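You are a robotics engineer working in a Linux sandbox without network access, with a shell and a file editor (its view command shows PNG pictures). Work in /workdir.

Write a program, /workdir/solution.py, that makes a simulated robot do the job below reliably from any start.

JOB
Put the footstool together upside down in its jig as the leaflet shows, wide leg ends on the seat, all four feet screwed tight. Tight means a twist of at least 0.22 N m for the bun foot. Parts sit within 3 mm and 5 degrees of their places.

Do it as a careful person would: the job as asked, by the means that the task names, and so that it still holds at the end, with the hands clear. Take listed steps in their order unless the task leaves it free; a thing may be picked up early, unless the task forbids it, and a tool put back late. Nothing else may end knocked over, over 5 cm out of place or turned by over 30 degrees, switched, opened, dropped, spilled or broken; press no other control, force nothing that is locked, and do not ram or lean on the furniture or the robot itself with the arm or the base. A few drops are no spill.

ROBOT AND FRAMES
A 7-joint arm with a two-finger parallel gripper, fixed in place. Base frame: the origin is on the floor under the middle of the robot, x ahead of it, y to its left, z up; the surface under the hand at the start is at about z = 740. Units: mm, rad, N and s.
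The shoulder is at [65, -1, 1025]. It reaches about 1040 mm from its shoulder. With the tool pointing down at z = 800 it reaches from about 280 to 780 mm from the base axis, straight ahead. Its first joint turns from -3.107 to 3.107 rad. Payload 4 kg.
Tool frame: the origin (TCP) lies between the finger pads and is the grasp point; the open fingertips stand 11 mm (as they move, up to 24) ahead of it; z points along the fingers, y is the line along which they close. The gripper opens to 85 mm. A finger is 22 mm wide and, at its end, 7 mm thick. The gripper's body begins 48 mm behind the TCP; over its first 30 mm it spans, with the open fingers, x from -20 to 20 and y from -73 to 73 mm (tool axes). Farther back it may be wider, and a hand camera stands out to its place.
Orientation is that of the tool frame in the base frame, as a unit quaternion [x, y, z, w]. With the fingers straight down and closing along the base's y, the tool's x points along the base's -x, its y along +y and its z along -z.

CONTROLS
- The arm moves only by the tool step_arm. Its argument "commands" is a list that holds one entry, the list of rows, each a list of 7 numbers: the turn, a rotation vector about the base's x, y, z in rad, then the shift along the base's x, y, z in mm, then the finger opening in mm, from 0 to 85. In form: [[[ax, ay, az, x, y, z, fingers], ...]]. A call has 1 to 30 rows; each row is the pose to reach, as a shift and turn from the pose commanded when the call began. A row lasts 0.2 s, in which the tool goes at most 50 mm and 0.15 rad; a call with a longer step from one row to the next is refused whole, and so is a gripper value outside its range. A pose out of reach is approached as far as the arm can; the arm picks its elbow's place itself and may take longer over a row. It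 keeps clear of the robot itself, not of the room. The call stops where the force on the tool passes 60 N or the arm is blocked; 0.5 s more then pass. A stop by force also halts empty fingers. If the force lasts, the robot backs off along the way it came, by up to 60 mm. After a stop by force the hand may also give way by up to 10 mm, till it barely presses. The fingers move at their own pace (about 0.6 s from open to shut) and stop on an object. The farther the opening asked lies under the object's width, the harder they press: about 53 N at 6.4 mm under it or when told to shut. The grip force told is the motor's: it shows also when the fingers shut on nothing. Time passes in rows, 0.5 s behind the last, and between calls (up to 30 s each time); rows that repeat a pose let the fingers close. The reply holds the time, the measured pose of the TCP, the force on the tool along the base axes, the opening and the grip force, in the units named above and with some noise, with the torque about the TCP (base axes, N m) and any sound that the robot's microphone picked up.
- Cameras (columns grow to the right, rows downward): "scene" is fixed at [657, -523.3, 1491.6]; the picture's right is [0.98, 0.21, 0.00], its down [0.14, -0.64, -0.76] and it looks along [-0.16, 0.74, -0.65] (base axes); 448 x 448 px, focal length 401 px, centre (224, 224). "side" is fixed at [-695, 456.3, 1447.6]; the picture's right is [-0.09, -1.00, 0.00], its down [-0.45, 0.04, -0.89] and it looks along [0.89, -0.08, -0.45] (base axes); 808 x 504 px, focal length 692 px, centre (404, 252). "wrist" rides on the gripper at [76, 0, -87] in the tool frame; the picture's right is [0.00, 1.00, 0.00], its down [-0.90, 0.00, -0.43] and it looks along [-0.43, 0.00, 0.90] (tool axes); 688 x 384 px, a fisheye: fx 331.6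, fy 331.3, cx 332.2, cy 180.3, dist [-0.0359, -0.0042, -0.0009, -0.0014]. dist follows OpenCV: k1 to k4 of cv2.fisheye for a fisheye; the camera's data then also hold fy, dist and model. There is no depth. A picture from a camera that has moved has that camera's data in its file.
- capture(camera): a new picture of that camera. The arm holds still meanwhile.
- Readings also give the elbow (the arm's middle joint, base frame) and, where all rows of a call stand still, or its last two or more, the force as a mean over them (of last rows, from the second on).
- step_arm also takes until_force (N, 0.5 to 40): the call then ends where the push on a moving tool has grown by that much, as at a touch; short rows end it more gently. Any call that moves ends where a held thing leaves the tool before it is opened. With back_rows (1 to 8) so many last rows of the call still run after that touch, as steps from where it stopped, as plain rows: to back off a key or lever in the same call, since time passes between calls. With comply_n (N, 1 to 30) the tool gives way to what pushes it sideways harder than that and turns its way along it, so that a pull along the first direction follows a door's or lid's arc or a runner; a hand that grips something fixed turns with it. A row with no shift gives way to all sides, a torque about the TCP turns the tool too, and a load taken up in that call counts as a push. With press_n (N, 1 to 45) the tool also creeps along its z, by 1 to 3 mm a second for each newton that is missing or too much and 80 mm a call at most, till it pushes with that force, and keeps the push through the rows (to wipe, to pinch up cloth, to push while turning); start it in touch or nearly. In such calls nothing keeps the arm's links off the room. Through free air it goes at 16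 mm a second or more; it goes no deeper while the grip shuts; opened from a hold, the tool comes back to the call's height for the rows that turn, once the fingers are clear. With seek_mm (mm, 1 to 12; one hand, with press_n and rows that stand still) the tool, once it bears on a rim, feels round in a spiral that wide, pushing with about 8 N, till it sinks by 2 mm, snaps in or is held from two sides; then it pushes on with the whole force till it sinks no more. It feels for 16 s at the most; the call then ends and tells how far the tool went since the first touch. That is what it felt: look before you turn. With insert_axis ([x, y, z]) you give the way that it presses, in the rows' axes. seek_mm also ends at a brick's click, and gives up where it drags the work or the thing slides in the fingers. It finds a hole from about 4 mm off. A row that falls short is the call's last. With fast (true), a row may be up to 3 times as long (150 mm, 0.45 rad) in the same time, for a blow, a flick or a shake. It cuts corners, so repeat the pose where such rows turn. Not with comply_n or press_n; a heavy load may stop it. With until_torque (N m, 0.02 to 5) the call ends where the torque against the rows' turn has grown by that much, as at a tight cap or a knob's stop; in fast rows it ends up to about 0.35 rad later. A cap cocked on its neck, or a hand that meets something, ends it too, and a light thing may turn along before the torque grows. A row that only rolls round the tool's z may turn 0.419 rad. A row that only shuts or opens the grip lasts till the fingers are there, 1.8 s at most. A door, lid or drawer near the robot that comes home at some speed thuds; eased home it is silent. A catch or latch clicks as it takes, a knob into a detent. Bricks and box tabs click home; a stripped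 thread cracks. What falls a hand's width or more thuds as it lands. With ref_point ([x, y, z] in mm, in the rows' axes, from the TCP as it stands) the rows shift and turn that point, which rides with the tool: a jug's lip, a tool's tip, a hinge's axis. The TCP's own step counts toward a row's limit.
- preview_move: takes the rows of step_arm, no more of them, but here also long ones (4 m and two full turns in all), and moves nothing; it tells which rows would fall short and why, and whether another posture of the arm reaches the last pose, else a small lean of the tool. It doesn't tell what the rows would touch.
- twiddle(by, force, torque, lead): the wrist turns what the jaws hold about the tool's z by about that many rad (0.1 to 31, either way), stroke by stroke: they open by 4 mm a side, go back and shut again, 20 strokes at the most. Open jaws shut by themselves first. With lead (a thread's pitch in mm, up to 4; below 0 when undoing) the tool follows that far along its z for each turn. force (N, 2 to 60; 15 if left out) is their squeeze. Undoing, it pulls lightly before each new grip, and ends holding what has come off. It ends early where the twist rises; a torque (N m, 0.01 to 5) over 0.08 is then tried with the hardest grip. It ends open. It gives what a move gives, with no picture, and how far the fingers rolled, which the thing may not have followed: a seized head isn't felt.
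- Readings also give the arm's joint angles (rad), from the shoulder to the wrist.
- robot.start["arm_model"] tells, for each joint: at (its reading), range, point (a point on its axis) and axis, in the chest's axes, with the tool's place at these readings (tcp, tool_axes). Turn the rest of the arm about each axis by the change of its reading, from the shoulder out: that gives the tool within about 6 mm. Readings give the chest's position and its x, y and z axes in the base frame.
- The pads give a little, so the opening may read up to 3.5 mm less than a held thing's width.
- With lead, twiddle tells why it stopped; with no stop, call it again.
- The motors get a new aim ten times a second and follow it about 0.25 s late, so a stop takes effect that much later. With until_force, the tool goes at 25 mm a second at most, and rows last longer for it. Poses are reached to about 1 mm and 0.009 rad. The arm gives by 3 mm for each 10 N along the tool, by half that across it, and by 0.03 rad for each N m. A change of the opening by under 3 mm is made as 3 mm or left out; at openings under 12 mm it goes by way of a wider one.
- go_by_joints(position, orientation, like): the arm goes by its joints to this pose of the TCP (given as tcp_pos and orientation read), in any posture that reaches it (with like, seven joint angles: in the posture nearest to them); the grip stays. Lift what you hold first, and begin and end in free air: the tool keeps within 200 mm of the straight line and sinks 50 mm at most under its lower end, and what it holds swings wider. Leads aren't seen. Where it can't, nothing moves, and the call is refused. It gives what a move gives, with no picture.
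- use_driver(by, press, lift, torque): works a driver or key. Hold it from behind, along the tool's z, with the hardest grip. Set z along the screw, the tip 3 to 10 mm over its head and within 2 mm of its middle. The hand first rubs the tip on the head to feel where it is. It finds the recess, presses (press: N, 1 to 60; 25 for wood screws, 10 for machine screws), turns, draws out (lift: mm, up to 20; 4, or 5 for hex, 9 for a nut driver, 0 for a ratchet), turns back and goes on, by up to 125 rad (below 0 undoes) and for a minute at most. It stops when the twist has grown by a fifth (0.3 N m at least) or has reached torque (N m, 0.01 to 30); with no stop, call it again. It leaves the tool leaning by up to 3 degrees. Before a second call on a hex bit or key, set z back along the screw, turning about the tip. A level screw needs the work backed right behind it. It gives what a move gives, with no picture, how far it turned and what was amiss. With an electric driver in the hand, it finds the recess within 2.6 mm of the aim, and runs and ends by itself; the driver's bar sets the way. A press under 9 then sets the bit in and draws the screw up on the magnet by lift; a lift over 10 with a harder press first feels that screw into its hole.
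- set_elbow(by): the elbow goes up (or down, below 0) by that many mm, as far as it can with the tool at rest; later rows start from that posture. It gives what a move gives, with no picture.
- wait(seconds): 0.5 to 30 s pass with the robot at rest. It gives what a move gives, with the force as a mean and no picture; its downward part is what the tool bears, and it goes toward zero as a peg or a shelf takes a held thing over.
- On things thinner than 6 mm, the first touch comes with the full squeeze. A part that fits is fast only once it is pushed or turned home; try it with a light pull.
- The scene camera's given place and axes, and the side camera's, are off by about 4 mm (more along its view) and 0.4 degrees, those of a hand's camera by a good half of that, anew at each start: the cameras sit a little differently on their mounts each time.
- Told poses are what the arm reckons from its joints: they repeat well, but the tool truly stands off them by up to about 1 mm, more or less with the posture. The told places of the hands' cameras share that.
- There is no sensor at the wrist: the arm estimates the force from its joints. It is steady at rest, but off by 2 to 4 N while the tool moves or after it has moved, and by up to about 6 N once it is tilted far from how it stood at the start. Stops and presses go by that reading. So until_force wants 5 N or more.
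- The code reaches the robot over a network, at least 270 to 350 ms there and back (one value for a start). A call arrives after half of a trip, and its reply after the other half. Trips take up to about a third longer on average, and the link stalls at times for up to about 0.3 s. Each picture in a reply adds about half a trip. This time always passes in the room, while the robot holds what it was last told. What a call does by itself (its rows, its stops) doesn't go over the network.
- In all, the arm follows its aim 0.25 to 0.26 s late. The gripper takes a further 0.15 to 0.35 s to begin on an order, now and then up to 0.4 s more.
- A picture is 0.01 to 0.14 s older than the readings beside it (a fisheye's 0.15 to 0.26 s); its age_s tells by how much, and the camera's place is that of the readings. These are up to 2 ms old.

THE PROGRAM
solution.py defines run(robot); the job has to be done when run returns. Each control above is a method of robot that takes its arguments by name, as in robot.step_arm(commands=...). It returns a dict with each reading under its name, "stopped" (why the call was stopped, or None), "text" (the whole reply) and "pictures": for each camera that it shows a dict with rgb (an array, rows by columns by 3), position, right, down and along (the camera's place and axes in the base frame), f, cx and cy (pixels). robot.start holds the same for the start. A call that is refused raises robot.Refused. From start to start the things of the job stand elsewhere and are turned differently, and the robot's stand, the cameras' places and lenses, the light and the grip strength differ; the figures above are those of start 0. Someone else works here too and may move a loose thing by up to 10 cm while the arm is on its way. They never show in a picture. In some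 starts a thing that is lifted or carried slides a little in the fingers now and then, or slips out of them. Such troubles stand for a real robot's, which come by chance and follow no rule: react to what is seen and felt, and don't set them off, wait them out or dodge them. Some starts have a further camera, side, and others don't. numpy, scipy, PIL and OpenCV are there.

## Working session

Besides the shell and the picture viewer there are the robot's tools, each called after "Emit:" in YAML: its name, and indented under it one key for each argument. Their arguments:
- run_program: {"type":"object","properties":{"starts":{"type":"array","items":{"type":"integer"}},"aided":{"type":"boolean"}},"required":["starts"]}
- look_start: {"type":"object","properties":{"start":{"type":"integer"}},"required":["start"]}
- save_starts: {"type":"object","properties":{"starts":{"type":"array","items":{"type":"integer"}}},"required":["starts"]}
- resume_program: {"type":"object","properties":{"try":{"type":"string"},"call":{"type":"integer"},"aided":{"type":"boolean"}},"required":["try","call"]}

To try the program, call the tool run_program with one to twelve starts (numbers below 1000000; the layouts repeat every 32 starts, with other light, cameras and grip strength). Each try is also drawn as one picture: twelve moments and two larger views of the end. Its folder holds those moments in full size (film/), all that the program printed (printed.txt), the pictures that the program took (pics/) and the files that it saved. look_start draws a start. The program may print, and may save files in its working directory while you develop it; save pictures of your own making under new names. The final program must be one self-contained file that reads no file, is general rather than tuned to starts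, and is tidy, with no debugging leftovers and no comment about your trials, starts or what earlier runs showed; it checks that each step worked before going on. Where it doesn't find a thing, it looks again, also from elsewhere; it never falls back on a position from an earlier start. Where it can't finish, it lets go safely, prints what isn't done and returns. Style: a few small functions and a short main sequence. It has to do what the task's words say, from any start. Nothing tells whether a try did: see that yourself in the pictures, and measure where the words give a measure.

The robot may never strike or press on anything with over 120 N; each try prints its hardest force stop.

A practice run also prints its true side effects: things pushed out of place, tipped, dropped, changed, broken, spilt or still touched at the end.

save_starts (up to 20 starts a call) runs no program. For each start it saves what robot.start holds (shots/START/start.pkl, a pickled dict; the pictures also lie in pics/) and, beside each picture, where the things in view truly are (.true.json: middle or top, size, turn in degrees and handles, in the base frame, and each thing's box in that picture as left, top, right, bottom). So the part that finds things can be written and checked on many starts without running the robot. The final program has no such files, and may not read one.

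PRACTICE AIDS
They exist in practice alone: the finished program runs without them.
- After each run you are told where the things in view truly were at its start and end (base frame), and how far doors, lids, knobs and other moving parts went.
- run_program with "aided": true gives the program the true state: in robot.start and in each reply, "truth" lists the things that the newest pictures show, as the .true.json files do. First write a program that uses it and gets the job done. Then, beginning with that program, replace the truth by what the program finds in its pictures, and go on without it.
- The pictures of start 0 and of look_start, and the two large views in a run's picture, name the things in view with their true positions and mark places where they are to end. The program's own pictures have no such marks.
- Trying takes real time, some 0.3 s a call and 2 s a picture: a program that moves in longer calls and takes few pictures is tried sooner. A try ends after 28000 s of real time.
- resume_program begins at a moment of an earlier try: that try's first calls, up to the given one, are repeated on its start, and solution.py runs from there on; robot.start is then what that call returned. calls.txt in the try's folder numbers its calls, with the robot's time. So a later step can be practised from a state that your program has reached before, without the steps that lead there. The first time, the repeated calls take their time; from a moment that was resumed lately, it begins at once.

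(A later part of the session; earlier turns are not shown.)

```bash
cd /workdir && cat src/b_find.py
```

```text
# ---------------------------------------------------------------- finding things

Part = namedtuple("Part", "shape pose quality notch")
LOOSE = (6, 6, 6, 0.25, 0.25, 0.25)


def surface(seat, points):
    """Height of the seat, the jig's board or the table under these points."""
    x, y = np.moveaxis(within(seat, points)[..., :2], -1, 0)
    on_seat = np.maximum(abs(x), abs(y)) < 116
    on_board = (abs(x + 30) < 181) & (abs(y) < 441)
    return seat[2, 3] - np.where(on_seat, 0, np.where(on_board, 56, 68))


def rough_seat(view, height):
    """The seat's pose to a few cm: a green rim round grey cloth, with the board beside it. None if unseen."""
    x, y = np.meshgrid(np.arange(-300, 1300, 4.0), np.arange(-1000, 1000, 4.0))
    pixels = view.project(np.dstack([x, y, 0 * x + height]))
    green, grey = sample(view.tones, pixels)[..., GREEN], sample(view.grey, pixels)
    cells, best = lattice(np.arange(-144, 145, 4), np.arange(-144, 145, 4), [0]), (0.2, None)
    for yaw in np.radians(np.arange(0, 90, 3)):
        beyond = np.maximum(abs(within(frame(turn=yaw * UP), cells)[:, :2]) - 85, 0)
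        out = np.linalg.norm(beyond, axis=1).reshape(73, 73)
        rim, inside, cloth = (cv2.filter2D(image, -1, area / area.sum()) for image, area in (
            (green, abs(out - 26) < 5), (green, abs(out - 8) < 7), (grey, out < 15)))
        score = np.maximum(rim - inside, 0) * cloth
        k = score.argmax()
        if score.flat[k] > best[0]:
            best = score.flat[k], frame((x.flat[k], y.flat[k], height), yaw * UP)
    if best[1] is None:
        return None
    board = lattice(span(-200, 140, 10), span(-430, 430, 10), [-56])
    poses = [best[1] @ frame(turn=k * np.pi / 2 * UP) for k in range(4)]
    return max((pose for pose in poses if pose[:2, 0] @ pose[:2, 3] >= 0),
               key=lambda pose: sample(view.board, view.project(carry(pose, board))[None]).mean())


def attitudes(shape):
    """The ways a part can rest, as poses over a point of the surface."""
    if shape is STRETCHER:
        return [frame(8 * UP, yaw * UP) for yaw in np.arange(36) * np.pi / 36]
    tilts = ([(0, 55, 1), (np.pi, 55, 1), (1.63, 19, 20)] if shape is LEG else
             [(0, 14, 1), (np.pi, 14, 1), (0.35, 18, 6), (0.75, 21, 10), (1.57, 21, 10)])
    return [frame(height * UP, k * 2 * np.pi / count * UP) @ frame(turn=(0, tilt, 0))
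            for tilt, height, count in tilts for k in range(count)]


def likely_poses(shape, view, seat, spots):
    """Resting poses over these spots whose outline has wood inside and none outside."""
    wood = cv2.blur(view.wood(), (3, 3))
    spots = np.column_stack([spots[:, :2], surface(seat, spots)])
    probes = level(np.arange(4) * np.pi / 2)[:, None] * (16 if shape is FOOT else 9)
    found, wooden = [], {}
    for rest in attitudes(shape):
        height = rest[2, 3]
        if height not in wooden:
            wooden[height] = spots[(sample(wood, view.project(spots + probes + height * UP)) > 0.3).sum(0) >= 2]
        cells = np.floor(wooden[height][:, :2] / 70) @ (1, 1000)
        for cell in np.unique(cells):
            places = wooden[height][cells == cell]
            points, outward, tones = outline(shape, frame(places.mean(0)) @ rest, view)
            weights = np.cumsum(rarity(outward) * (tones == WOOD))
            chosen = np.searchsorted(weights, np.arange(0.5, 36) / 36 * weights[-1])
            inner, outer = (sample(wood, view.project(places[:, None] + carry(
                rest, points[chosen] + side * outward[chosen])), np.nan) for side in (-3.5, 3.5))
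            score = np.nan_to_num(inner - outer, nan=0.15).mean(1)
            found += [(score[k], frame(places[k]) @ rest) for k in np.argsort(-score)[:4] if score[k] > 0.3]
    kept = []
    for score, pose in sorted(found, key=lambda item: -item[0]):
        near = [(best, other) for best, other in kept if np.linalg.norm(other[:3, 3] - pose[:3, 3]) < 25]
        alike = [other for _, other in near if abs(other[2, 2] - pose[2, 2]) < 0.02]
        if all(score > best - 0.25 for best, _ in near) and len(alike) < 2 and all(
                abs(other[:3, :3] - pose[:3, :3]).max() > 0.05 for other in alike):
            kept.append((score, pose))
    return [pose for _, pose in kept[:40]]


def likeness(shape, pose, view, seat):
    """From 0 to 1: is the outline filled with wood, is a foot's felt grey, and does the part rest on something?"""
    eye = within(pose, view.eye[:3, 3])
    front = shape.skin[(unit(eye - shape.skin[:, :3]) * shape.skin[:, 3:]).sum(1) > 0.4]
    wood = sample(view.wood(), view.project(carry(pose, front[:, :3] - 1.5 * front[:, 3:]))[None], np.nan)
    score = np.nansum(wood) / max(np.isfinite(wood).sum(), 1)
    if shape is FOOT:
        felt = view.project(carry(pose, 6 * level(np.arange(8) * np.pi / 4) + 14 * UP))[None]
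        red, green, blue = np.log(np.median(sample(view.rgb, felt)[0], 0) + 8)
        shown = unit(eye - 14 * UP)[2] > 0.25 and sample(view.hidden, felt, 1).mean() < 0.5
        score *= np.clip(1.6 - np.hypot(red - green - 0.03, blue - green + 0.06) / 0.09, 0, 1) if shown else 0.8
    skin, local = carry(pose, shape.skin[:, :3]), within(seat, pose[:3, 3])
    afloat = abs((skin[:, 2] - surface(seat, skin)).min()) / (8 + np.linalg.norm(eye) / 50)
    borne = skin[:, 2].min() < seat[2, 3] - 30 or abs(local[:2]).max() < 104
    return score * np.clip(1.5 - afloat, 0, 1) * borne


def notch_shown(pose, view):
    """The sharpest change of brightness across the middle of a stretcher's upper face."""
    x, y = np.meshgrid(span(-20, 20, 1), span(-7, 7, 2))
    light = np.log(sample(view.rgb, view.project(carry(pose, np.dstack([x, y, 0 * x + 8])))).mean((0, 2)) + 8)
    return abs(light[4:] - light[:-4]).max()


def squared(shape, pose, seat):
    """The pose with a slight tilt taken out, and for a round part with its y axis level."""
    place, axis = pose[:3, 3].copy(), pose[:3, 2]
    side = pose[:3, 1] if shape is STRETCHER else np.cross(UP, axis)
    if abs(axis[2]) > np.cos(0.1):
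        axis = np.sign(axis[2]) * UP
        side = side * (1, 1, 0) if shape is STRETCHER else np.cross(UP, place - SHOULDER)
        resting = surface(seat, place) - shape.skin[:, 2].min()
        place[2] = resting if abs(resting - place[2]) < 5 else place[2]
    pose = frame(place)
    pose[:3, :3] = np.column_stack([np.cross(unit(side), axis), unit(side), axis])
    return pose


def refit(shape, guess, view, seat):
    """The loose part that lies about at this pose."""
    pose, quality, _ = fit(shape, guess, [view], LOOSE)
    quality *= likeness(shape, pose, view, seat) if quality > 0.3 else 0
    return Part(shape, squared(shape, pose, seat), quality, shape is STRETCHER and notch_shown(pose, view) > 0.4)


def find_parts(view, seat, centre, radius, known):
    """All loose parts that a picture shows within a radius of a place; known ones are tried as well."""
    spots = lattice(span(-245, 400, 5), span(-505, 600, 5), [-56])
    spots = carry(seat, spots[(spots[:, 0] < 200) | (abs(spots[:, 1] + 10) > 210)])
    spots = spots[(unit(view.eye[:3, 3] - spots)[:, 2] > 0.6) & (np.linalg.norm((spots - centre)[:, :2], axis=1) < radius)]
    parts, taken = [], np.zeros_like(view.hidden)
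    fits = [refit(shape, pose, view, seat) for shape in (LEG, STRETCHER, FOOT) if len(spots)
            for pose in likely_poses(shape, view, seat, spots)]
    fits += [refit(part.shape, part.pose, view, seat) for part in known]
    for part in sorted(fits, key=lambda part: (0.35 - part.quality) * np.ptp(part.shape.skin[:, :3]) ** 0.45):
        area = np.zeros_like(taken)
        pixels = view.project(carry(part.pose, part.shape.bulk)).round().astype(np.int32)
        cv2.fillConvexPoly(area, cv2.convexHull(pixels), 1)
        if part.quality > 0.55 and (area * taken).sum() < 0.4 * area.sum():
            parts.append(part)
            taken = np.maximum(taken, area)
    return parts
```

```bash
cd /workdir && cat src/c_move.py
```

```text
# ---------------------------------------------------------------- the hand and its reach

SHOULDER = np.array([60.0, 0.0, 1025.0])
UPPER_ARM, FOREARM, HAND = 421.0, 314.0, 309.5
DOWNWARD = frame(turn=(np.pi, 0, 0))
CAMERA = frame((75.8, 0, -86.6), (0, -0.4445, 0)) @ frame(turn=np.pi / 2 * UP)


def hand_boxes(opening):
    """Low and high corners of boxes round the fingers, gripper, camera and wrist, in tool axes."""
    half, tip = opening / 2, 24 - 13 * (opening / 85) ** 2.5
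    finger = np.array([((-11, half, tip - 14), (11, half + 8, tip)),
                       ((-11, half, tip - 40), (11, half + 13, tip - 14)),
                       ((-14, half, tip - 60), (14, half + 27, tip - 40)),
                       ((-19, half / 2, -85), (19, 52 + half / 2, tip - 60))])
    body = [((-36, -42, -150), (36, 42, -72)), ((-20, -30, -72), (20, 30, -48)),
            ((40, -22, -125), (100, 22, -72)), ((40, -45, -185), (80, 45, -145)), ((-47, -47, -310), (47, 47, -150))]
    return np.sort(np.vstack([finger, finger * (1, -1, 1), body]), axis=1)


def box_points(boxes):
    """Corners and middles of boxes, one array of points for each box."""
    return boxes[:, :1] + lattice(*[(0, 0.5, 1)] * 3) * np.diff(boxes, axis=1)


def gap(tool, boxes, points):
    """Least distance between boxes that ride with the tool and fixed points."""
    local = within(tool, points)
    local = local[((local > boxes.min((0, 1)) - 40) & (local < boxes.max((0, 1)) + 40)).all(1), None]
    outside = np.maximum(np.maximum(boxes[:, 0] - local, local - boxes[:, 1]), 0)
    return np.sqrt((outside ** 2).sum(2).min(initial=1600))


def headroom(tool, boxes, seat):
    """Least height of boxes that ride with the tool over what lies under them."""
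    points = carry(tool, box_points(boxes))
    return (points[..., 2] - surface(seat, points)).min()


def heading(place):
    return np.arctan2(place[..., 1] - SHOULDER[1], place[..., 0] - SHOULDER[0])


def how_far(place):
    return np.linalg.norm((place - SHOULDER)[..., :2], axis=-1)


def lean(tool):
    return np.arccos(np.clip(-tool[..., 2, 2], -1, 1))


def roll(tool):
    """How far the hand is turned about the upright from having its camera on the far side."""
    return wrap(np.arctan2(tool[..., 0, 1], -tool[..., 1, 1]) - heading(tool[..., :3, 3]))


def too_far(tool, margin=0):
    """Would the arm, with its elbow up, be overstretched or its wrist bent too much?"""
    wrist = tool[..., :3, 3] - HAND * tool[..., :3, 2] - SHOULDER
    length = np.linalg.norm(wrist, axis=-1)
    slope = np.arcsin(wrist[..., 2] / length) - np.arccos(np.clip(
        (length ** 2 + FOREARM ** 2 - UPPER_ARM ** 2) / (2 * length * FOREARM), -1, 1))
    forearm = unit(unit(wrist * (1, 1, 0)) + np.tan(np.maximum(slope, -1.5))[..., None] * UP)
    bend = np.arccos((forearm * tool[..., :3, 2]).sum(-1))
    return (length > UPPER_ARM + FOREARM - 6 - margin) | (bend > 2.02 - margin / 100)


def reaches(tool, margin=4):
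    wrist = tool[..., :3, 3] - HAND * tool[..., :3, 2]
    return ~too_far(tool, margin) & (how_far(wrist) > 225 + margin) & (abs(roll(tool)) < 2.7)


def to_polar(tool):
    """Radius, heading and height of the tool, its roll, and its lean about the outward and the left axis."""
    angle = heading(tool[:3, 3])
    local = frame(turn=-angle * UP) @ tool
    swing = unit(np.cross(-UP, local[:3, 2])) * lean(tool)
    ahead = within(frame(turn=swing), local[:3, 0])
    return np.array([how_far(tool[:3, 3]), angle, tool[2, 3], np.arctan2(ahead[1], ahead[0]), *swing[:2]])


def from_polar(distance, angle, height, spin=0, sideways=0, inward=0):
    place = SHOULDER * (1, 1, 0) + distance * level(angle) + height * UP
    return frame(place, angle * UP) @ frame(turn=(sideways, inward, 0)) @ frame(turn=spin * UP) @ DOWNWARD


def drawn_in(tool):
    """The pose, moved towards the robot till the arm reaches it."""
    step = frame(-2 * level(heading(tool[:3, 3])))
    while too_far(tool) and how_far(tool[:3, 3]) > 300:
        tool = step @ tool
    return tool


def arc(start, end, step=47.0):
    """Poses on a way that swings round the robot, a row's length apart."""
    first, last = to_polar(start), to_polar(end)
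    count = 1
    while True:
        way = [drawn_in(from_polar(*(first + (last - first) * k / count))) for k in range(1, count + 1)]
        longest = max(max(np.divide(apart(a, b), (step, 0.14))) for a, b in zip([start] + way, way))
        if longest <= 1 or count > 150:
            return way
        count = max(count + 1, int(count * longest))


def viewpoint(target, distance, spin=0.0):
    """A pose from which the camera looks down on a place."""
    sight = CAMERA[:3, 3] + distance * np.array([-np.sin(0.3), 0, np.cos(0.3)])
    for outward in np.arange(0.15, 1.2, 0.05):
        tool = from_polar(0, heading(target), 0, spin, 0, -outward)
        tool[:3, 3] = target - tool[:3, :3] @ sight
        if not too_far(tool, 8):
            break
    return frame(max(0, 240 + HAND * np.sin(outward) - how_far(tool[:3, 3])) * level(heading(target))) @ tool


# ---------------------------------------------------------------- moving

Held = namedtuple("Held", "shape grip width")


class Upset(Exception):
    """A move went wrong: the hand met something, fell short or lost its part."""


class Arm:
    """Moves the hand; aim is the pose last commanded, and pose the one last read."""

    def __init__(self, robot):
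        self.robot, self.opening, self.held = robot, 85.0, None
        self.note(robot.start)

    def note(self, reply, expected=None):
        self.reply, self.width = reply, reply["gripper_width"]
        self.pose = frame(reply["tcp_pos"], Rotation.from_quat(reply["orientation"]).as_rotvec())
        self.arrived = expected is not None and not reply["stopped"] and close(expected, self.pose, 4, 0.1)
        self.aim = between(expected, self.pose, 0.3) if self.arrived else self.pose
        if self.held and (self.width < self.held.width - 8 or "left the tool" in (reply["stopped"] or "")):
            self.held = None
            raise Upset("the part slipped out")

    def follow(self, way, **options):
        for first in range(0, len(way), 30):
            rows = [[*turn_between(self.aim, pose), *(pose - self.aim)[:3, 3], self.opening]
                    for pose in way[first:first + 30]]
            self.note(self.robot.step_arm(commands=[np.array(rows).tolist()], **options), way[first:first + 30][-1])
            if not self.arrived and not options:
                raise Upset(self.reply["stopped"] or "the arm fell short")
            if not self.arrived:
                return

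    def line(self, goal, step=47.0, **options):
        count = int(max(np.divide(apart(self.aim, goal), (step, 0.14)))) + 1
        self.follow([between(self.aim, goal, k / count) for k in range(1, count + 1)], **options)

    def feel(self, goal):
        """Goes gently to a pose, or till something is in the way; returns how far it stayed short."""
        short = np.inf
        for _ in range(6):
            self.line(goal, 5, until_force=7)
            before, short = short, apart(self.pose, goal)[0]
            if not self.reply["stopped"] or short > before - 1.5 or short < 1:
                break
        return short

    def fingers(self, opening):
        self.opening = opening
        self.note(self.robot.step_arm(commands=[[[0, 0, 0, 0, 0, 0, opening]]]), self.aim)

    def let_go(self):
        held, self.held = self.held, None
        self.fingers(held.width + 20 if held else 60)

    def spin(self, wrist, place, openings, **options):
        """Rolls the wrist joint to an angle, with one opening on the way and one at the end; returns the roll made."""
        before = self.reply["joint angles"][6]
        angle, shift = before - wrist, place - self.aim[:3, 3]
        rows = [[*(share * angle * self.aim[:3, 2]), *(share * shift), openings[0]]
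                for share in span(0, 1, 0.4 / max(abs(angle), 0.4))]
        self.opening = openings[1]
        reply = self.robot.step_arm(commands=[np.array(rows + [rows[-1][:6] + [self.opening]]).tolist()], **options)
        self.note(reply, frame(shift) @ self.aim @ frame(turn=angle * UP))
        return before - reply["joint angles"][6]
```

```bash
cd /workdir && cat src/d_bench.py src/z_debug.py
```

```text
# ---------------------------------------------------------------- the bench as the robot knows it

class Bench:
    """The arm, the seat, the parts placed on it and the loose ones last seen."""

    def __init__(self, robot):
        self.robot, self.arm = robot, Arm(robot)
        self.seat, self.mount, self.white = None, np.eye(4), 1.0
        self.placed, self.loose, self.leaflet = [], [], np.zeros((0, 3))

    def look(self, hide_placed=True):
        """A wrist picture, with the fingers and the assembled parts left out."""
        view = View(self.robot.capture(camera="wrist")["pictures"]["wrist"], self.mount, self.white)
        view.tool = view.told @ np.linalg.inv(CAMERA)
        for points in box_points(hand_boxes(self.arm.width)[:10]):
            view.hide(carry(view.tool, points))
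        for shape, goal in self.placed if hide_placed else []:
            view.hide(carry(self.seat @ goal, shape.bulk))
        if len(self.leaflet):
            self.carve(view)
        return view

    def carve(self, view):
        """Frees the room kept for the leaflet wherever the picture sees through it to the table."""
        through = np.float32(view.table | (cv2.blur(view.tones[..., WOOD], (5, 5)) > 0.95)) * (1 - view.hidden)
        self.leaflet = self.leaflet[sample(through, view.project(self.leaflet)[None])[0] < 0.9]

    def look_round(self, centre, reach):
        """Looks for loose parts near a place and brings the list of them up to date."""
        view = self.look()
        near = [part for part in self.loose if np.linalg.norm((part.pose[:3, 3] - centre)[:2]) < reach]
        found = find_parts(view, self.seat, centre, reach, near)

        def outdated(part):
            place = part.pose[:3, 3]
            in_sight = unit(view.eye[:3, 3] - place)[2] > 0.7 and not sample(view.hidden, view.project([[place]]), 1).any()
            return (in_sight and any(part is other for other in near)
                    or any(close(part.pose, other.pose, 30) for other in found))
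        self.loose = found + [part for part in self.loose if not outdated(part)]
        return found

    def forget(self, part):
        self.loose = [other for other in self.loose if not close(other.pose, part.pose, 20)]

    def obstacles(self):
        return np.vstack([carry(self.seat, JIG), self.leaflet,
                          *[carry(self.seat @ goal, shape.bulk) for shape, goal in self.placed],
                          *[carry(part.pose, part.shape.bulk) for part in self.loose]])

    def boxes(self):
        """The hand's boxes, and one round the part in it."""
        boxes, held = hand_boxes(self.arm.width), self.arm.held
        if held is None:
            return boxes
        points = within(held.grip, held.shape.bulk)
        return np.vstack([boxes, [[points.min(0), points.max(0)]]])

    def travel(self, goal):
        """Goes up, across and down again, just high enough to clear everything."""
        start, boxes, obstacles = self.arm.aim, self.boxes(), self.obstacles()
        lowest = self.seat[2, 3] + (-50 if close(start, goal, 40) else 70)
        for height in np.arange(min(start[2, 3], goal[2, 3]), 1150, 20):
            up, down = (drawn_in(raised(pose, max(height - pose[2, 3], 0))) for pose in (start, goal))
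            if all(carry(pose, box_points(boxes))[..., 2].min() > lowest and gap(pose, boxes, obstacles) > 18
                   for pose in [up, down] + arc(up, down, 20)):
                break
        else:
            up, down = (drawn_in(raised(pose, max(1150 - pose[2, 3], 0))) for pose in (start, goal))
        way = []
        for first, last in ((start, up), (up, down), (down, goal)):
            if not close(first, last, 0.5, 0.002):
                way += way[-1:] + arc(first, last)
        self.arm.follow(way)

    def check_grip(self, view):
        """Measures how the held part sits in the fingers; False if the picture doesn't show it."""
        held = self.arm.held
        slack = (3, 0.2, 4, 0.03, 0.15, 0.01 * (held.shape is STRETCHER), 0.7, 0, 0)
        best = (None, 0)
        for slide, swing in ((0, 0), (7, 0), (0, 0.15), (0, -0.15), (0, 0.35), (0, -0.35)):
            guess = view.tool @ frame(slide * UP, (0, swing, 0)) @ np.linalg.inv(held.grip)
            best = max(best, fit(held.shape, guess, [view], slack)[:2], key=lambda result: result[1])
            if best[1] > 0.6:
                break
        if best[1] > 0.35:
            self.arm.held = held._replace(grip=np.linalg.inv(best[0]) @ view.tool)
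            view.hide(carry(best[0], held.shape.bulk))
        return best[1] > 0.35

    def check_seat(self, view):
        """Follows the seat, which has some play in its jig."""
        seat, quality, _ = fit(SEAT, self.seat, [view], (2, 2, 0.7, 0, 0, 0.015))
        if quality > 0.5:
            self.seat = seat


def seat_guesses(bench):
    """Rough poses of the seat: from the first pictures, then from new ones with the arm elsewhere."""
    pictures = list(bench.robot.start["pictures"].values())
    for angle in (0.0, 0.9, -0.9, 1.6, -1.6, None):
        for picture in pictures:
            guess = rough_seat(View(picture), SEAT_HEIGHT)
            if guess is not None:
                yield guess
        if angle is not None:
            go_high(bench.arm, from_polar(480, angle, 1130, inward=-0.3))
            pictures = [bench.robot.capture(camera=name)["pictures"][name] for name in ("scene", "wrist")]


def go_high(arm, goal):
    """Moves well above the table into a posture with the elbow up."""
    arm.line(drawn_in(raised(arm.aim, max(0, 1100 - arm.aim[2, 3]))))
    try:
        arm.note(arm.robot.go_by_joints(
            position=goal[:3, 3].tolist(), orientation=Rotation.from_matrix(goal[:3, :3]).as_quat().tolist(),
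            like=[-float(heading(goal[:3, 3])), 0.3, 0, 1.3, 0, 1.5, 0]))
    except arm.robot.Refused:
        arm.follow(arc(arm.aim, goal))


def find_seat(bench):
    """Finds the seat, then measures it together with the camera's mount and colour cast."""
    for guess in seat_guesses(bench):
        distance, angle = how_far(guess[:3, 3]), heading(guess[:3, 3])
        go_high(bench.arm, from_polar(min(distance, 530), angle, 1110))
        views = [bench.look()]
        seat, quality, _ = fit(SEAT, guess, views, (15, 15, 1, 0, 0, 0.1), (24, 16, 10, 6, 3, 1))
        if quality > 0.5:
            break
    else:
        return False
    bench.seat = seat
    for high, spin in ((1, -2.1), (0, -2.1), (0, 0), (0, 2.1), (1, 2.1)):
        bench.travel(from_polar(min(distance, 530 if high else 630), angle, 1110 if high else 1000, spin))
        views.append(bench.look())
    bench.seat, quality, bench.mount = fit(SEAT, seat, views, (10, 10, 0.5, 0, 0, 0.1, 3, 3, 3, 0.005, 0.005, 0.005))
    cloth = carry(bench.seat, lattice(span(-60, 60, 10), span(-60, 60, 10), [0]))
    colours = np.vstack([sample(view.rgb, view.project(cloth)[None])[0] for view in views]) + 1
    bench.white = np.median(colours / colours.mean(1, keepdims=True), 0)
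    leaflet = lattice((178, 200, 222, 244), span(-250, 310, 18), span(-60, 200, 18))
    bench.leaflet = carry(bench.seat, leaflet + np.outer(leaflet[:, 2] + 68, (0.35, 0, 0)))
    for view in views:
        bench.carve(view)
    return quality > 0.5


# ---------------------------------------------------------------- choosing how to hold a part

# Where the pads meet a part (its x and z), how far that is ahead of the TCP, the width there, and a cost.
HOLDS = {LEG: [(0, 45, 4, 29.6, 0), (0, 45, 13, 29.6, 0.05), (0, 45, 17, 29.6, 0.15),
               (0, -6, 12, 39.4, 0.8), (0, -46, 10, 37, 0.5)],
         FOOT: [(0, 1, 11, 41.6, 0), (0, 3, 13, 41.6, 0.05), (0, 4, 15, 41.6, 0.15), (0, -2, 14, 41.4, 0.3)],
         STRETCHER: [(45, 0, 17.5, 26, 0), (45, 1.5, 18.5, 26, 0.05), (45, 2.5, 20, 26, 0.15)]}
Grasp = namedtuple("Grasp", "tool opening held")


def spins(shape):
    """The turns about its z that leave a part looking the same."""
    count = 2 if shape is STRETCHER else 24
    return np.array([frame(turn=2 * np.pi * k / count * UP) for k in range(count)])


def pitch_of(grip):
    """How far the fingers point from along the part's axis towards the camera's side."""
    return np.arctan2(grip[0, 2], -grip[2, 2])


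def way_up(tool):
    """The steepest direction in which the pads slide along what is between them."""
    return unit(UP - tool[:3, 1] * tool[2, 1])


def rise_for(shape, goal):
    """How far over its goal a part is when it just meets the tips of the rods."""
    return ROD_TIP - goal[2, 3] - shape.skin[:, 2].min()


def plan_placing(bench, held, goal, obstacles, margin=1):
    """The goal, turned about its axis so that the hand can bring the part there; None if it can't."""
    if not -0.35 < pitch_of(held.grip) < 0.65 or held.grip[2, 3] < 0:
        return None
    goals = goal @ spins(held.shape)
    tools = bench.seat @ goals @ held.grip
    fits = reaches(tools, margin) & reaches(raised(tools, rise_for(held.shape, goal) + 14), margin)
    for k in np.argsort(abs(roll(tools))):
        if fits[k] and gap(tools[k], hand_boxes(held.width + 20), obstacles) > 3:
            return goals[k]
    return None


def plan_grasp(bench, part, goal):
    """The handiest grasp of a loose part that is clear of everything; None if there is none."""
    pitches = np.arange(0, 4) * 0.15 if part.shape is STRETCHER else np.arange(-17, 18) * 0.15
    options = [(Held(part.shape, frame((x, 0, z), (0, -pitch, 0)) @ DOWNWARD @ frame(-depth * UP), width),
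                cost + (pitch - 0.04) ** 2) for x, z, depth, width, cost in HOLDS[part.shape] for pitch in pitches]
    tools = part.pose @ spins(part.shape) @ np.array([held.grip for held, _ in options])[:, None]
    costs = (np.array([cost for _, cost in options])[:, None] + lean(tools) ** 2 + 2 * tools[..., 2, 1] ** 2
             + 0.04 * roll(tools) ** 2 + 0.05 * wrap(roll(tools) - roll(bench.arm.aim)) ** 2)
    costs[~(reaches(tools) & reaches(raised(tools, 30), 0)) | (lean(tools) > 1.05)] = np.inf
    obstacles, placing, best = bench.obstacles(), {}, (np.inf, None)
    for k, turn in zip(*np.unravel_index(np.argsort(costs, axis=None)[:1200], costs.shape)):
        if costs[k, turn] >= best[0]:
            break
        held, tool = options[k][0], tools[k, turn]
        if k not in placing:
            end = plan_placing(bench, held, goal, obstacles, 10)
            placing[k] = 1 if end is None else 0.06 * roll(bench.seat @ end @ held.grip) ** 2
        for spare, cost in ((24, 0), (13, 0.3)):
            cost += costs[k, turn] + placing[k]
            if cost < best[0]:
                room = room_for(tool, held.width, held.width + spare, bench.seat, obstacles)
                cost += 0.08 * max(8 - room, 0) if room > 3 else np.inf
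                best = min(best, (cost, Grasp(tool, held.width + spare, held)), key=lambda item: item[0])
    return best[1]


def room_for(tool, width, opening, seat, obstacles):
    """The least gap that the open hand has on its way down to a pose; zero if it can't shut there."""
    boxes = hand_boxes(opening)
    room = 40 * (min(headroom(tool, boxes, seat), headroom(tool, hand_boxes(width), seat)) > 1.2)
    for height in (0, 15, 35, 60, 90):
        if room > 3:
            room = min(room, gap(frame(height * way_up(tool)) @ tool, boxes, obstacles))
    return room


def plan_parking(bench, avoid):
    """A tool pose that sets the held part down on a free patch of the board, upright if the hand can."""
    held, obstacles = bench.arm.held, np.vstack([bench.obstacles(), *avoid])
    spots = carry(bench.seat, lattice(span(-150, 90, 40), np.r_[span(-385, -185, 40), span(190, 390, 40)], [-56]))
    tilts = {FOOT: (0, 0.2, -0.2, 0.4, -0.4, 1.57, -1.57), LEG: (0, 1.63, -1.63), STRETCHER: (0,)}[held.shape]
    rests = [frame(turn=(0, tilt, 0)) for tilt in tilts]
    rests = np.array([raised(rest, -carry(rest, held.shape.skin[:, :3])[:, 2].min()) for rest in rests])
    poses = np.array([frame(spot) for spot in spots])[:, None, None] @ spins(FOOT)[::2, None] @ rests
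    tools, places = poses @ held.grip, poses[..., :3, 3]
    outward = (poses[..., :3, 2] * level(heading(places))).sum(-1)
    costs = (lean(tools) ** 2 + 0.04 * roll(tools) ** 2 + ((how_far(places) - 500) / 250) ** 2
             + np.linalg.norm(places - bench.arm.pose[:3, 3], axis=-1) / 800
             + np.where(np.abs(tilts) > 1, 3 + 0.5 * outward, 8 * np.square(tilts)))
    costs[~reaches(tools) | (lean(tools) > 1.15)] = np.inf
    boxes = np.vstack([hand_boxes(held.width + 20), bench.boxes()[-1:]])
    for k in np.argsort(costs, axis=None)[:min(np.isfinite(costs).sum(), 2000)]:
        tool = tools.reshape(-1, 4, 4)[k]
        if headroom(tool, boxes[:-1], bench.seat) > 1.2 and all(
                gap(raised(tool, height), boxes, obstacles) > 22 for height in (0, 40, 90)):
            return tool
    return None


# ---------------------------------------------------------------- fetching parts

# Places to look at for loose parts, in the seat's frame.
LOOKOUTS = [(0, 300), (-10, -230), (-20, -380), (-140, -300), (130, -390), (-130, 280), (170, 300),
            (0, 0), (0, 480), (-150, 0), (150, 0), (280, -380), (280, 420)]


def search(bench, shape, notch, near):
    """Yields loose parts of a kind: those seen before, then those seen from one lookout after another."""
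    def ranked(parts):
        return sorted((part for part in parts if part.shape is shape), key=lambda part: (
            part.notch != notch, (part.pose[2, 2] < 0.95) - part.quality + how_far(part.pose[:3, 3]) / 1000))

    yield from ranked(part for part in bench.loose if part.quality > 0.7)
    targets = sorted(carry(bench.seat, [(x, y, -56) for x, y in LOOKOUTS]), key=lambda place: np.linalg.norm(place - near))
    for target, spin in [(target, 0) for target in targets] + [(target, 1.4) for target in targets[:9]]:
        bench.travel(viewpoint(target, 400, spin))
        yield from ranked(bench.look_round(target, 330))


def pick(bench, part, goal, notch):
    """Takes a loose part, looking at it again on the way down; False if it isn't there or can't be taken."""
    grasp = plan_grasp(bench, part, goal)
    for _ in range(4):
        place = part.pose[:3, 3]
        hover = drawn_in(frame(100 * way_up(grasp.tool)) @ grasp.tool) if grasp else viewpoint(place, 240)
        bench.travel(hover)
        found = [other for other in bench.look_round(place, 150) if other.shape is part.shape and other.notch == notch]
        if not found:
            return False
        part = min(found, key=lambda other: apart(other.pose, part.pose)[0])
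        grasp, before = plan_grasp(bench, part, goal), grasp
        if grasp is None:
            return False
        if before and close(before.tool, grasp.tool, 15, 0.3) and close_in(bench, part, grasp):
            return True
    return False


def close_in(bench, part, grasp):
    """Goes down round a part while it stays where it was, and grips it; False leaves the hand open."""
    arm, tool = bench.arm, grasp.tool
    arm.opening = grasp.opening
    tips = carry(tool, box_points(hand_boxes(grasp.opening)))[..., 2].min()
    above = carry(part.pose, part.shape.bulk)[:, 2].max() - tips + 12
    arm.line(drawn_in(frame(min(above, 100) * way_up(tool)) @ tool))
    for last in (False, True):
        seen, quality, _ = fit(part.shape, part.pose, [bench.look()], (3, 3, 1, 0.03, 0.03, 0.03 * (part.shape is STRETCHER)))
        shift = seen[:3, 3] - part.pose[:3, 3]
        if quality < 0.35 or np.linalg.norm(shift) > 6 or not last and arm.feel(frame(shift * (1, 1, 0)) @ tool) > 3:
            arm.line(drawn_in(frame(30 * way_up(tool)) @ arm.aim))
            return False
    arm.fingers(0)
    if abs(arm.width - grasp.held.width) > 4:
        arm.fingers(grasp.opening)
        return False
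    arm.held = grasp.held
    bench.forget(part)
    bench.check_grip(bench.look())
    return True


def park(bench):
    """Sets the held part down on a free patch of the board; False if there is none."""
    arm, avoid = bench.arm, []
    for _ in range(4):
        tool = plan_parking(bench, avoid)
        if tool is None:
            break
        bench.travel(drawn_in(raised(tool, 35)))
        arm.feel(raised(tool, -5))
        shape, pose = arm.held.shape, arm.pose @ np.linalg.inv(arm.held.grip)
        if arm.pose[2, 3] < tool[2, 3] + 7:
            arm.let_go()
            if pose[2, 2] > 0.8 and shape is not STRETCHER:
                pose = frame(pose[:3, 3])
            bench.loose.append(Part(shape, squared(shape, pose, bench.seat), 1, False))
            return True
        avoid.append(carry(pose, shape.bulk))
    return False


def recover(bench):
    """Takes the hand up out of the way, open unless it still holds its part."""
    arm = bench.arm
    with suppress(Upset):
        if arm.held is None:
            arm.fingers(min(arm.width + 20, 85))
    high = from_polar(np.clip(how_far(arm.pose[:3, 3]), 350, 530), heading(arm.pose[:3, 3]), 1110)
    with suppress(Upset):
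        bench.travel(high)
    with suppress(Upset):
        go_high(arm, high)


# ---------------------------------------------------------------- assembling

PITCH, THREAD = 1.25, 5.0


def onto_rods(bench, goal):
    """Brings the held part over its rods and lowers it till they are in its holes."""
    arm, shape = bench.arm, bench.arm.held.shape
    rise = rise_for(shape, goal)
    holes = lattice([-110.3, 110.3] if shape is STRETCHER else [0], [0], [shape.skin[:, 2].min()])
    offsets = [0 * UP, 0 * UP, *1.6 * level(np.arange(6) * 2.1 + np.repeat([0, 1.05], 3)), *3 * level(np.arange(6) * 1.05)]

    def over(height, offset=0 * UP):
        return frame(offset + (rise + height) * UP) @ bench.seat @ goal @ arm.held.grip

    bench.travel(over(14))
    for offset in offsets:
        for _ in range(3):
            view = bench.look()
            if not bench.check_grip(view):
                return False
            bench.check_seat(view)
            if too_far(over(10), -3):
                return False
            if close(arm.pose, over(12), 5, 0.04):
                break
            arm.line(over(12))
        arm.line(over(4.5, offset))
        arm.aim = between(arm.aim, arm.pose, 0.6)
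        arm.feel(over(-11, offset))
        bench.check_grip(bench.look())
        sunk = within(bench.seat, carry(arm.pose @ np.linalg.inv(arm.held.grip), holes))
        if (sunk[:, 2] < ROD_TIP - 4.5).all() and (abs(abs(sunk[:, :2]) - ROD) < 5).all():
            return True
        arm.line(drawn_in(raised(arm.aim, 4 + max(ROD_TIP + 8 - sunk[:, 2].min(), 0))))
    return False


def slide_home(bench, goal):
    """Lowers the part along its rods, wiggling it where it catches, and lets go; True if it went all the way."""
    arm = bench.arm
    height = (bench.seat @ goal @ arm.held.grip)[2, 3]
    for wiggle in (0, 1, 2, 1.5):
        if arm.pose[2, 3] < height + 2.5:
            break
        if wiggle:
            pressed = raised(arm.aim, -3)
            arm.follow([frame(wiggle * level(k * np.pi / 3)) @ pressed for k in range(7)] + [pressed])
        arm.feel(raised(arm.aim, height - 1.5 - arm.aim[2, 3]))
    arm.let_go()
    return arm.pose[2, 3] < height + 2.5


def seen_at(bench, shape, goal):
    """Looks from above whether a part sits at its goal."""
    pose, here = bench.seat @ goal, bench.arm.aim
    lifted = raised(here, pose[2, 3] + shape.skin[:, 2].max() + 65 - here[2, 3])
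    above = np.linalg.norm((here - pose)[:2, 3]) < 60
    for tool in (drawn_in(lifted) if above else viewpoint(pose[:3, 3], 240), viewpoint(pose[:3, 3], 260, 1.2)):
        bench.travel(tool)
        slack = (2, 2, 3, 0.02, 0.02, 0.01 * (shape is STRETCHER))
        seen, quality, _ = fit(shape, pose, [bench.look(hide_placed=False)], slack)
        if quality > 0.4 and close(seen, pose, 3, 0.08):
            return True
    return False


def install(bench, shape, goal, near, notch=False):
    """Fetches a part and puts it at its goal, given in the seat's frame; False if that fails."""
    arm, near, let_go = bench.arm, carry(bench.seat, (*near, -56)), False
    for _ in range(12):
        try:
            if let_go and seen_at(bench, shape, goal):
                return True
            if let_go:
                let_go = bench.placed.pop() is None
            if arm.held is None and not any(pick(bench, part, goal, notch) for part in search(bench, shape, notch, near)):
                return False
            turned_goal = plan_placing(bench, arm.held, goal, bench.obstacles())
            if turned_goal is not None and onto_rods(bench, turned_goal):
                home, let_go = slide_home(bench, turned_goal), True
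                bench.placed.append((shape, goal))
                if seen_at(bench, shape, goal) or home:
                    return True
            elif not park(bench):
                return False
        except Upset:
            near = arm.pose[:3, 3]
            if not let_go and arm.held is None and np.linalg.norm((arm.pose - bench.seat @ goal)[:2, 3]) < 70:
                let_go = True
                bench.placed.append((shape, goal))
            recover(bench)
    return False


def screw(bench, goal):
    """Runs a foot down its thread with a light grip, then tightens it with the hardest; True when it is tight."""
    arm, centre, rolled = bench.arm, (bench.seat @ goal)[:3, 3], 0
    for outward in np.arange(0, 0.5, 0.01):
        tool = from_polar(0, heading(centre), 0, 0, 0, -outward)
        tool[:3, 3] = centre - 14 * tool[:3, 2]
        if not too_far(tool):
            break

    def place(turn):
        return tool[:3, 3] - min(turn * PITCH / 2 / np.pi, THREAD) * UP

    arm.opening = 60
    bench.travel(tool)
    for _ in range(6):
        arm.spin(2.9, place(rolled), (52, 39.5))
        rolled += arm.spin(-2.9, place(rolled + 5.8), (39.5, 39.5), until_torque=0.5)
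        if arm.reply["stopped"] and rolled > 20:
            break
    for torque in (0.45, 0.45, 0.4, 0.35, 0.3):
        arm.note(bench.robot.twiddle(by=4, force=25, torque=torque, lead=PITCH))
        tight = "rose to the torque" in (arm.reply["stopped"] or "")
        if tight:
            break
    arm.spin(0, arm.aim[:3, 3], (60, 60))
    return tight and seen_at(bench, FOOT, raised(goal, -THREAD))


def fasten(bench, goal):
    for _ in range(3):
        try:
            if screw(bench, goal):
                return True
        except Upset:
            recover(bench)
    return False


def assemble(bench):
    """Does the leaflet's steps in their order; returns the step that failed, or None."""
    if not find_seat(bench):
        return "finding the seat"
    rods = lattice((ROD, -ROD), (-ROD, ROD))
    for rod in rods:
        if not install(bench, LEG, frame((*rod, 55)), (0, 300)):
            return "setting the legs on their rods"
    for notch_up, angle in ((True, -np.pi / 4), (False, np.pi / 4)):
        if not install(bench, STRETCHER, frame(118 * UP, angle * UP), (-10, -230), notch_up):
            return "laying the stretchers on the legs"
    for rod in rods:
        if not (install(bench, FOOT, frame((*rod, 145)), (-20, -380)) and fasten(bench, frame((*rod, 145)))):
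            return "screwing on the feet"
    return None


def run(robot):
    bench = Bench(robot)
    try:
        failed = assemble(bench)
    except (Upset, robot.Refused) as trouble:
        failed = f"the step under way ({trouble})"
    if bench.seat is not None:
        with suppress(Upset, robot.Refused):
            if bench.arm.held:
                park(bench)
            recover(bench)
    print(f"Not done: {failed}, and what follows it." if failed else "The footstool is assembled and its feet are tight.")


# ---- debug tail
import pickle, time, traceback
np.set_printoptions(precision=2, suppress=True, linewidth=200)
_dbg = open('dbg.txt', 'w')
_R = None
LIMIT = 1250
def _say(*a):
    _dbg.write(f'[{_R.n} t{_R.t:.0f}] ' + ' '.join(map(str, a)) + '\n'); _dbg.flush()
class _Over(BaseException): pass
class _Log:
    def __init__(s, robot):
        s.r = robot; s.start = robot.start; s.Refused = robot.Refused; s.n = 0; s.t = 0; s.f = open('log.pkl', 'wb')
        pickle.dump(('start', {}, s.start), s.f)
    def __getattr__(s, name):
        def call(**kw):
            if s.t > LIMIT: raise _Over()
            try: o = getattr(s.r, name)(**kw)
            except s.Refused as e:
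                _say('REFUSED', name, e); pickle.dump(('refused', kw, {'text': str(e)}), s.f); s.n += 1; raise
            s.n += 1; s.t = o.get('time_s', s.t)
            pickle.dump((name, kw, o), s.f); s.f.flush()
            if o.get('stopped'): _say('   stop:', o['stopped'][:70], o.get('tcp_pos'), o.get('ft_force'))
            for k in o:
                if 'heard' in k or 'reach' in k: _say('   NOTE', k, o[k])
            return o
        return call
def _brief(x):
    if isinstance(x, Shape): return x.name
    if isinstance(x, Part): return f'{x.shape.name}{x.pose[:3,3].round()} up{x.pose[2,2]:.2f} q{x.quality:.2f}' + (' N' if x.notch else '')
    if isinstance(x, Grasp): return f'lean {lean(x.tool):.2f} roll {roll(x.tool):.2f} pitch {pitch_of(x.held.grip):.2f} z {x.held.grip[2,3]:.0f} open {x.opening:.0f}'
    if isinstance(x, list): return '; '.join(map(_brief, x))
    if isinstance(x, np.ndarray): return str(x[:3, 3]) if x.shape == (4, 4) else str(x)
    return str(x) if x is None or isinstance(x, (bool, np.bool_, float)) else ''
def _trace(name):
    f = globals()[name]
    def g(*a, **k):
        t = time.process_time()
        try: r = f(*a, **k)
        except Upset as e: _say(name, 'UPSET', e); raise
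        _say(name, _brief(a[1]) if len(a) > 1 else '', '->', _brief(r), f'({time.process_time()-t:.1f}s)')
        return r
    globals()[name] = g
for _n in ('find_seat', 'find_parts', 'pick', 'plan_grasp', 'close_in', 'park', 'onto_rods', 'slide_home', 'seen_at', 'screw', 'recover', 'install'): _trace(_n)
_fit = fit
def fit(shape, guess, views, slack, *a):
    r = _fit(shape, guess, views, slack, *a)
    if slack is not LOOSE:
        d = np.linalg.inv(guess) @ r[0]
        _say('      fit', shape.name, r[0][:3, 3].round(1), 'moved', d[:3, 3].round(1), Rotation.from_matrix(d[:3, :3]).as_rotvec().round(2), f'q{r[1]:.2f}', r[2][:3, 3].round(1) if len(slack) > 6 else '')
    return r
_run = run
def run(robot):
    global _R
    _R = _Log(robot)
    try: _run(_R)
    except _Over: print('time limit of the debug build')
    except Exception: _say(traceback.format_exc()); raise
    _say('end')
```

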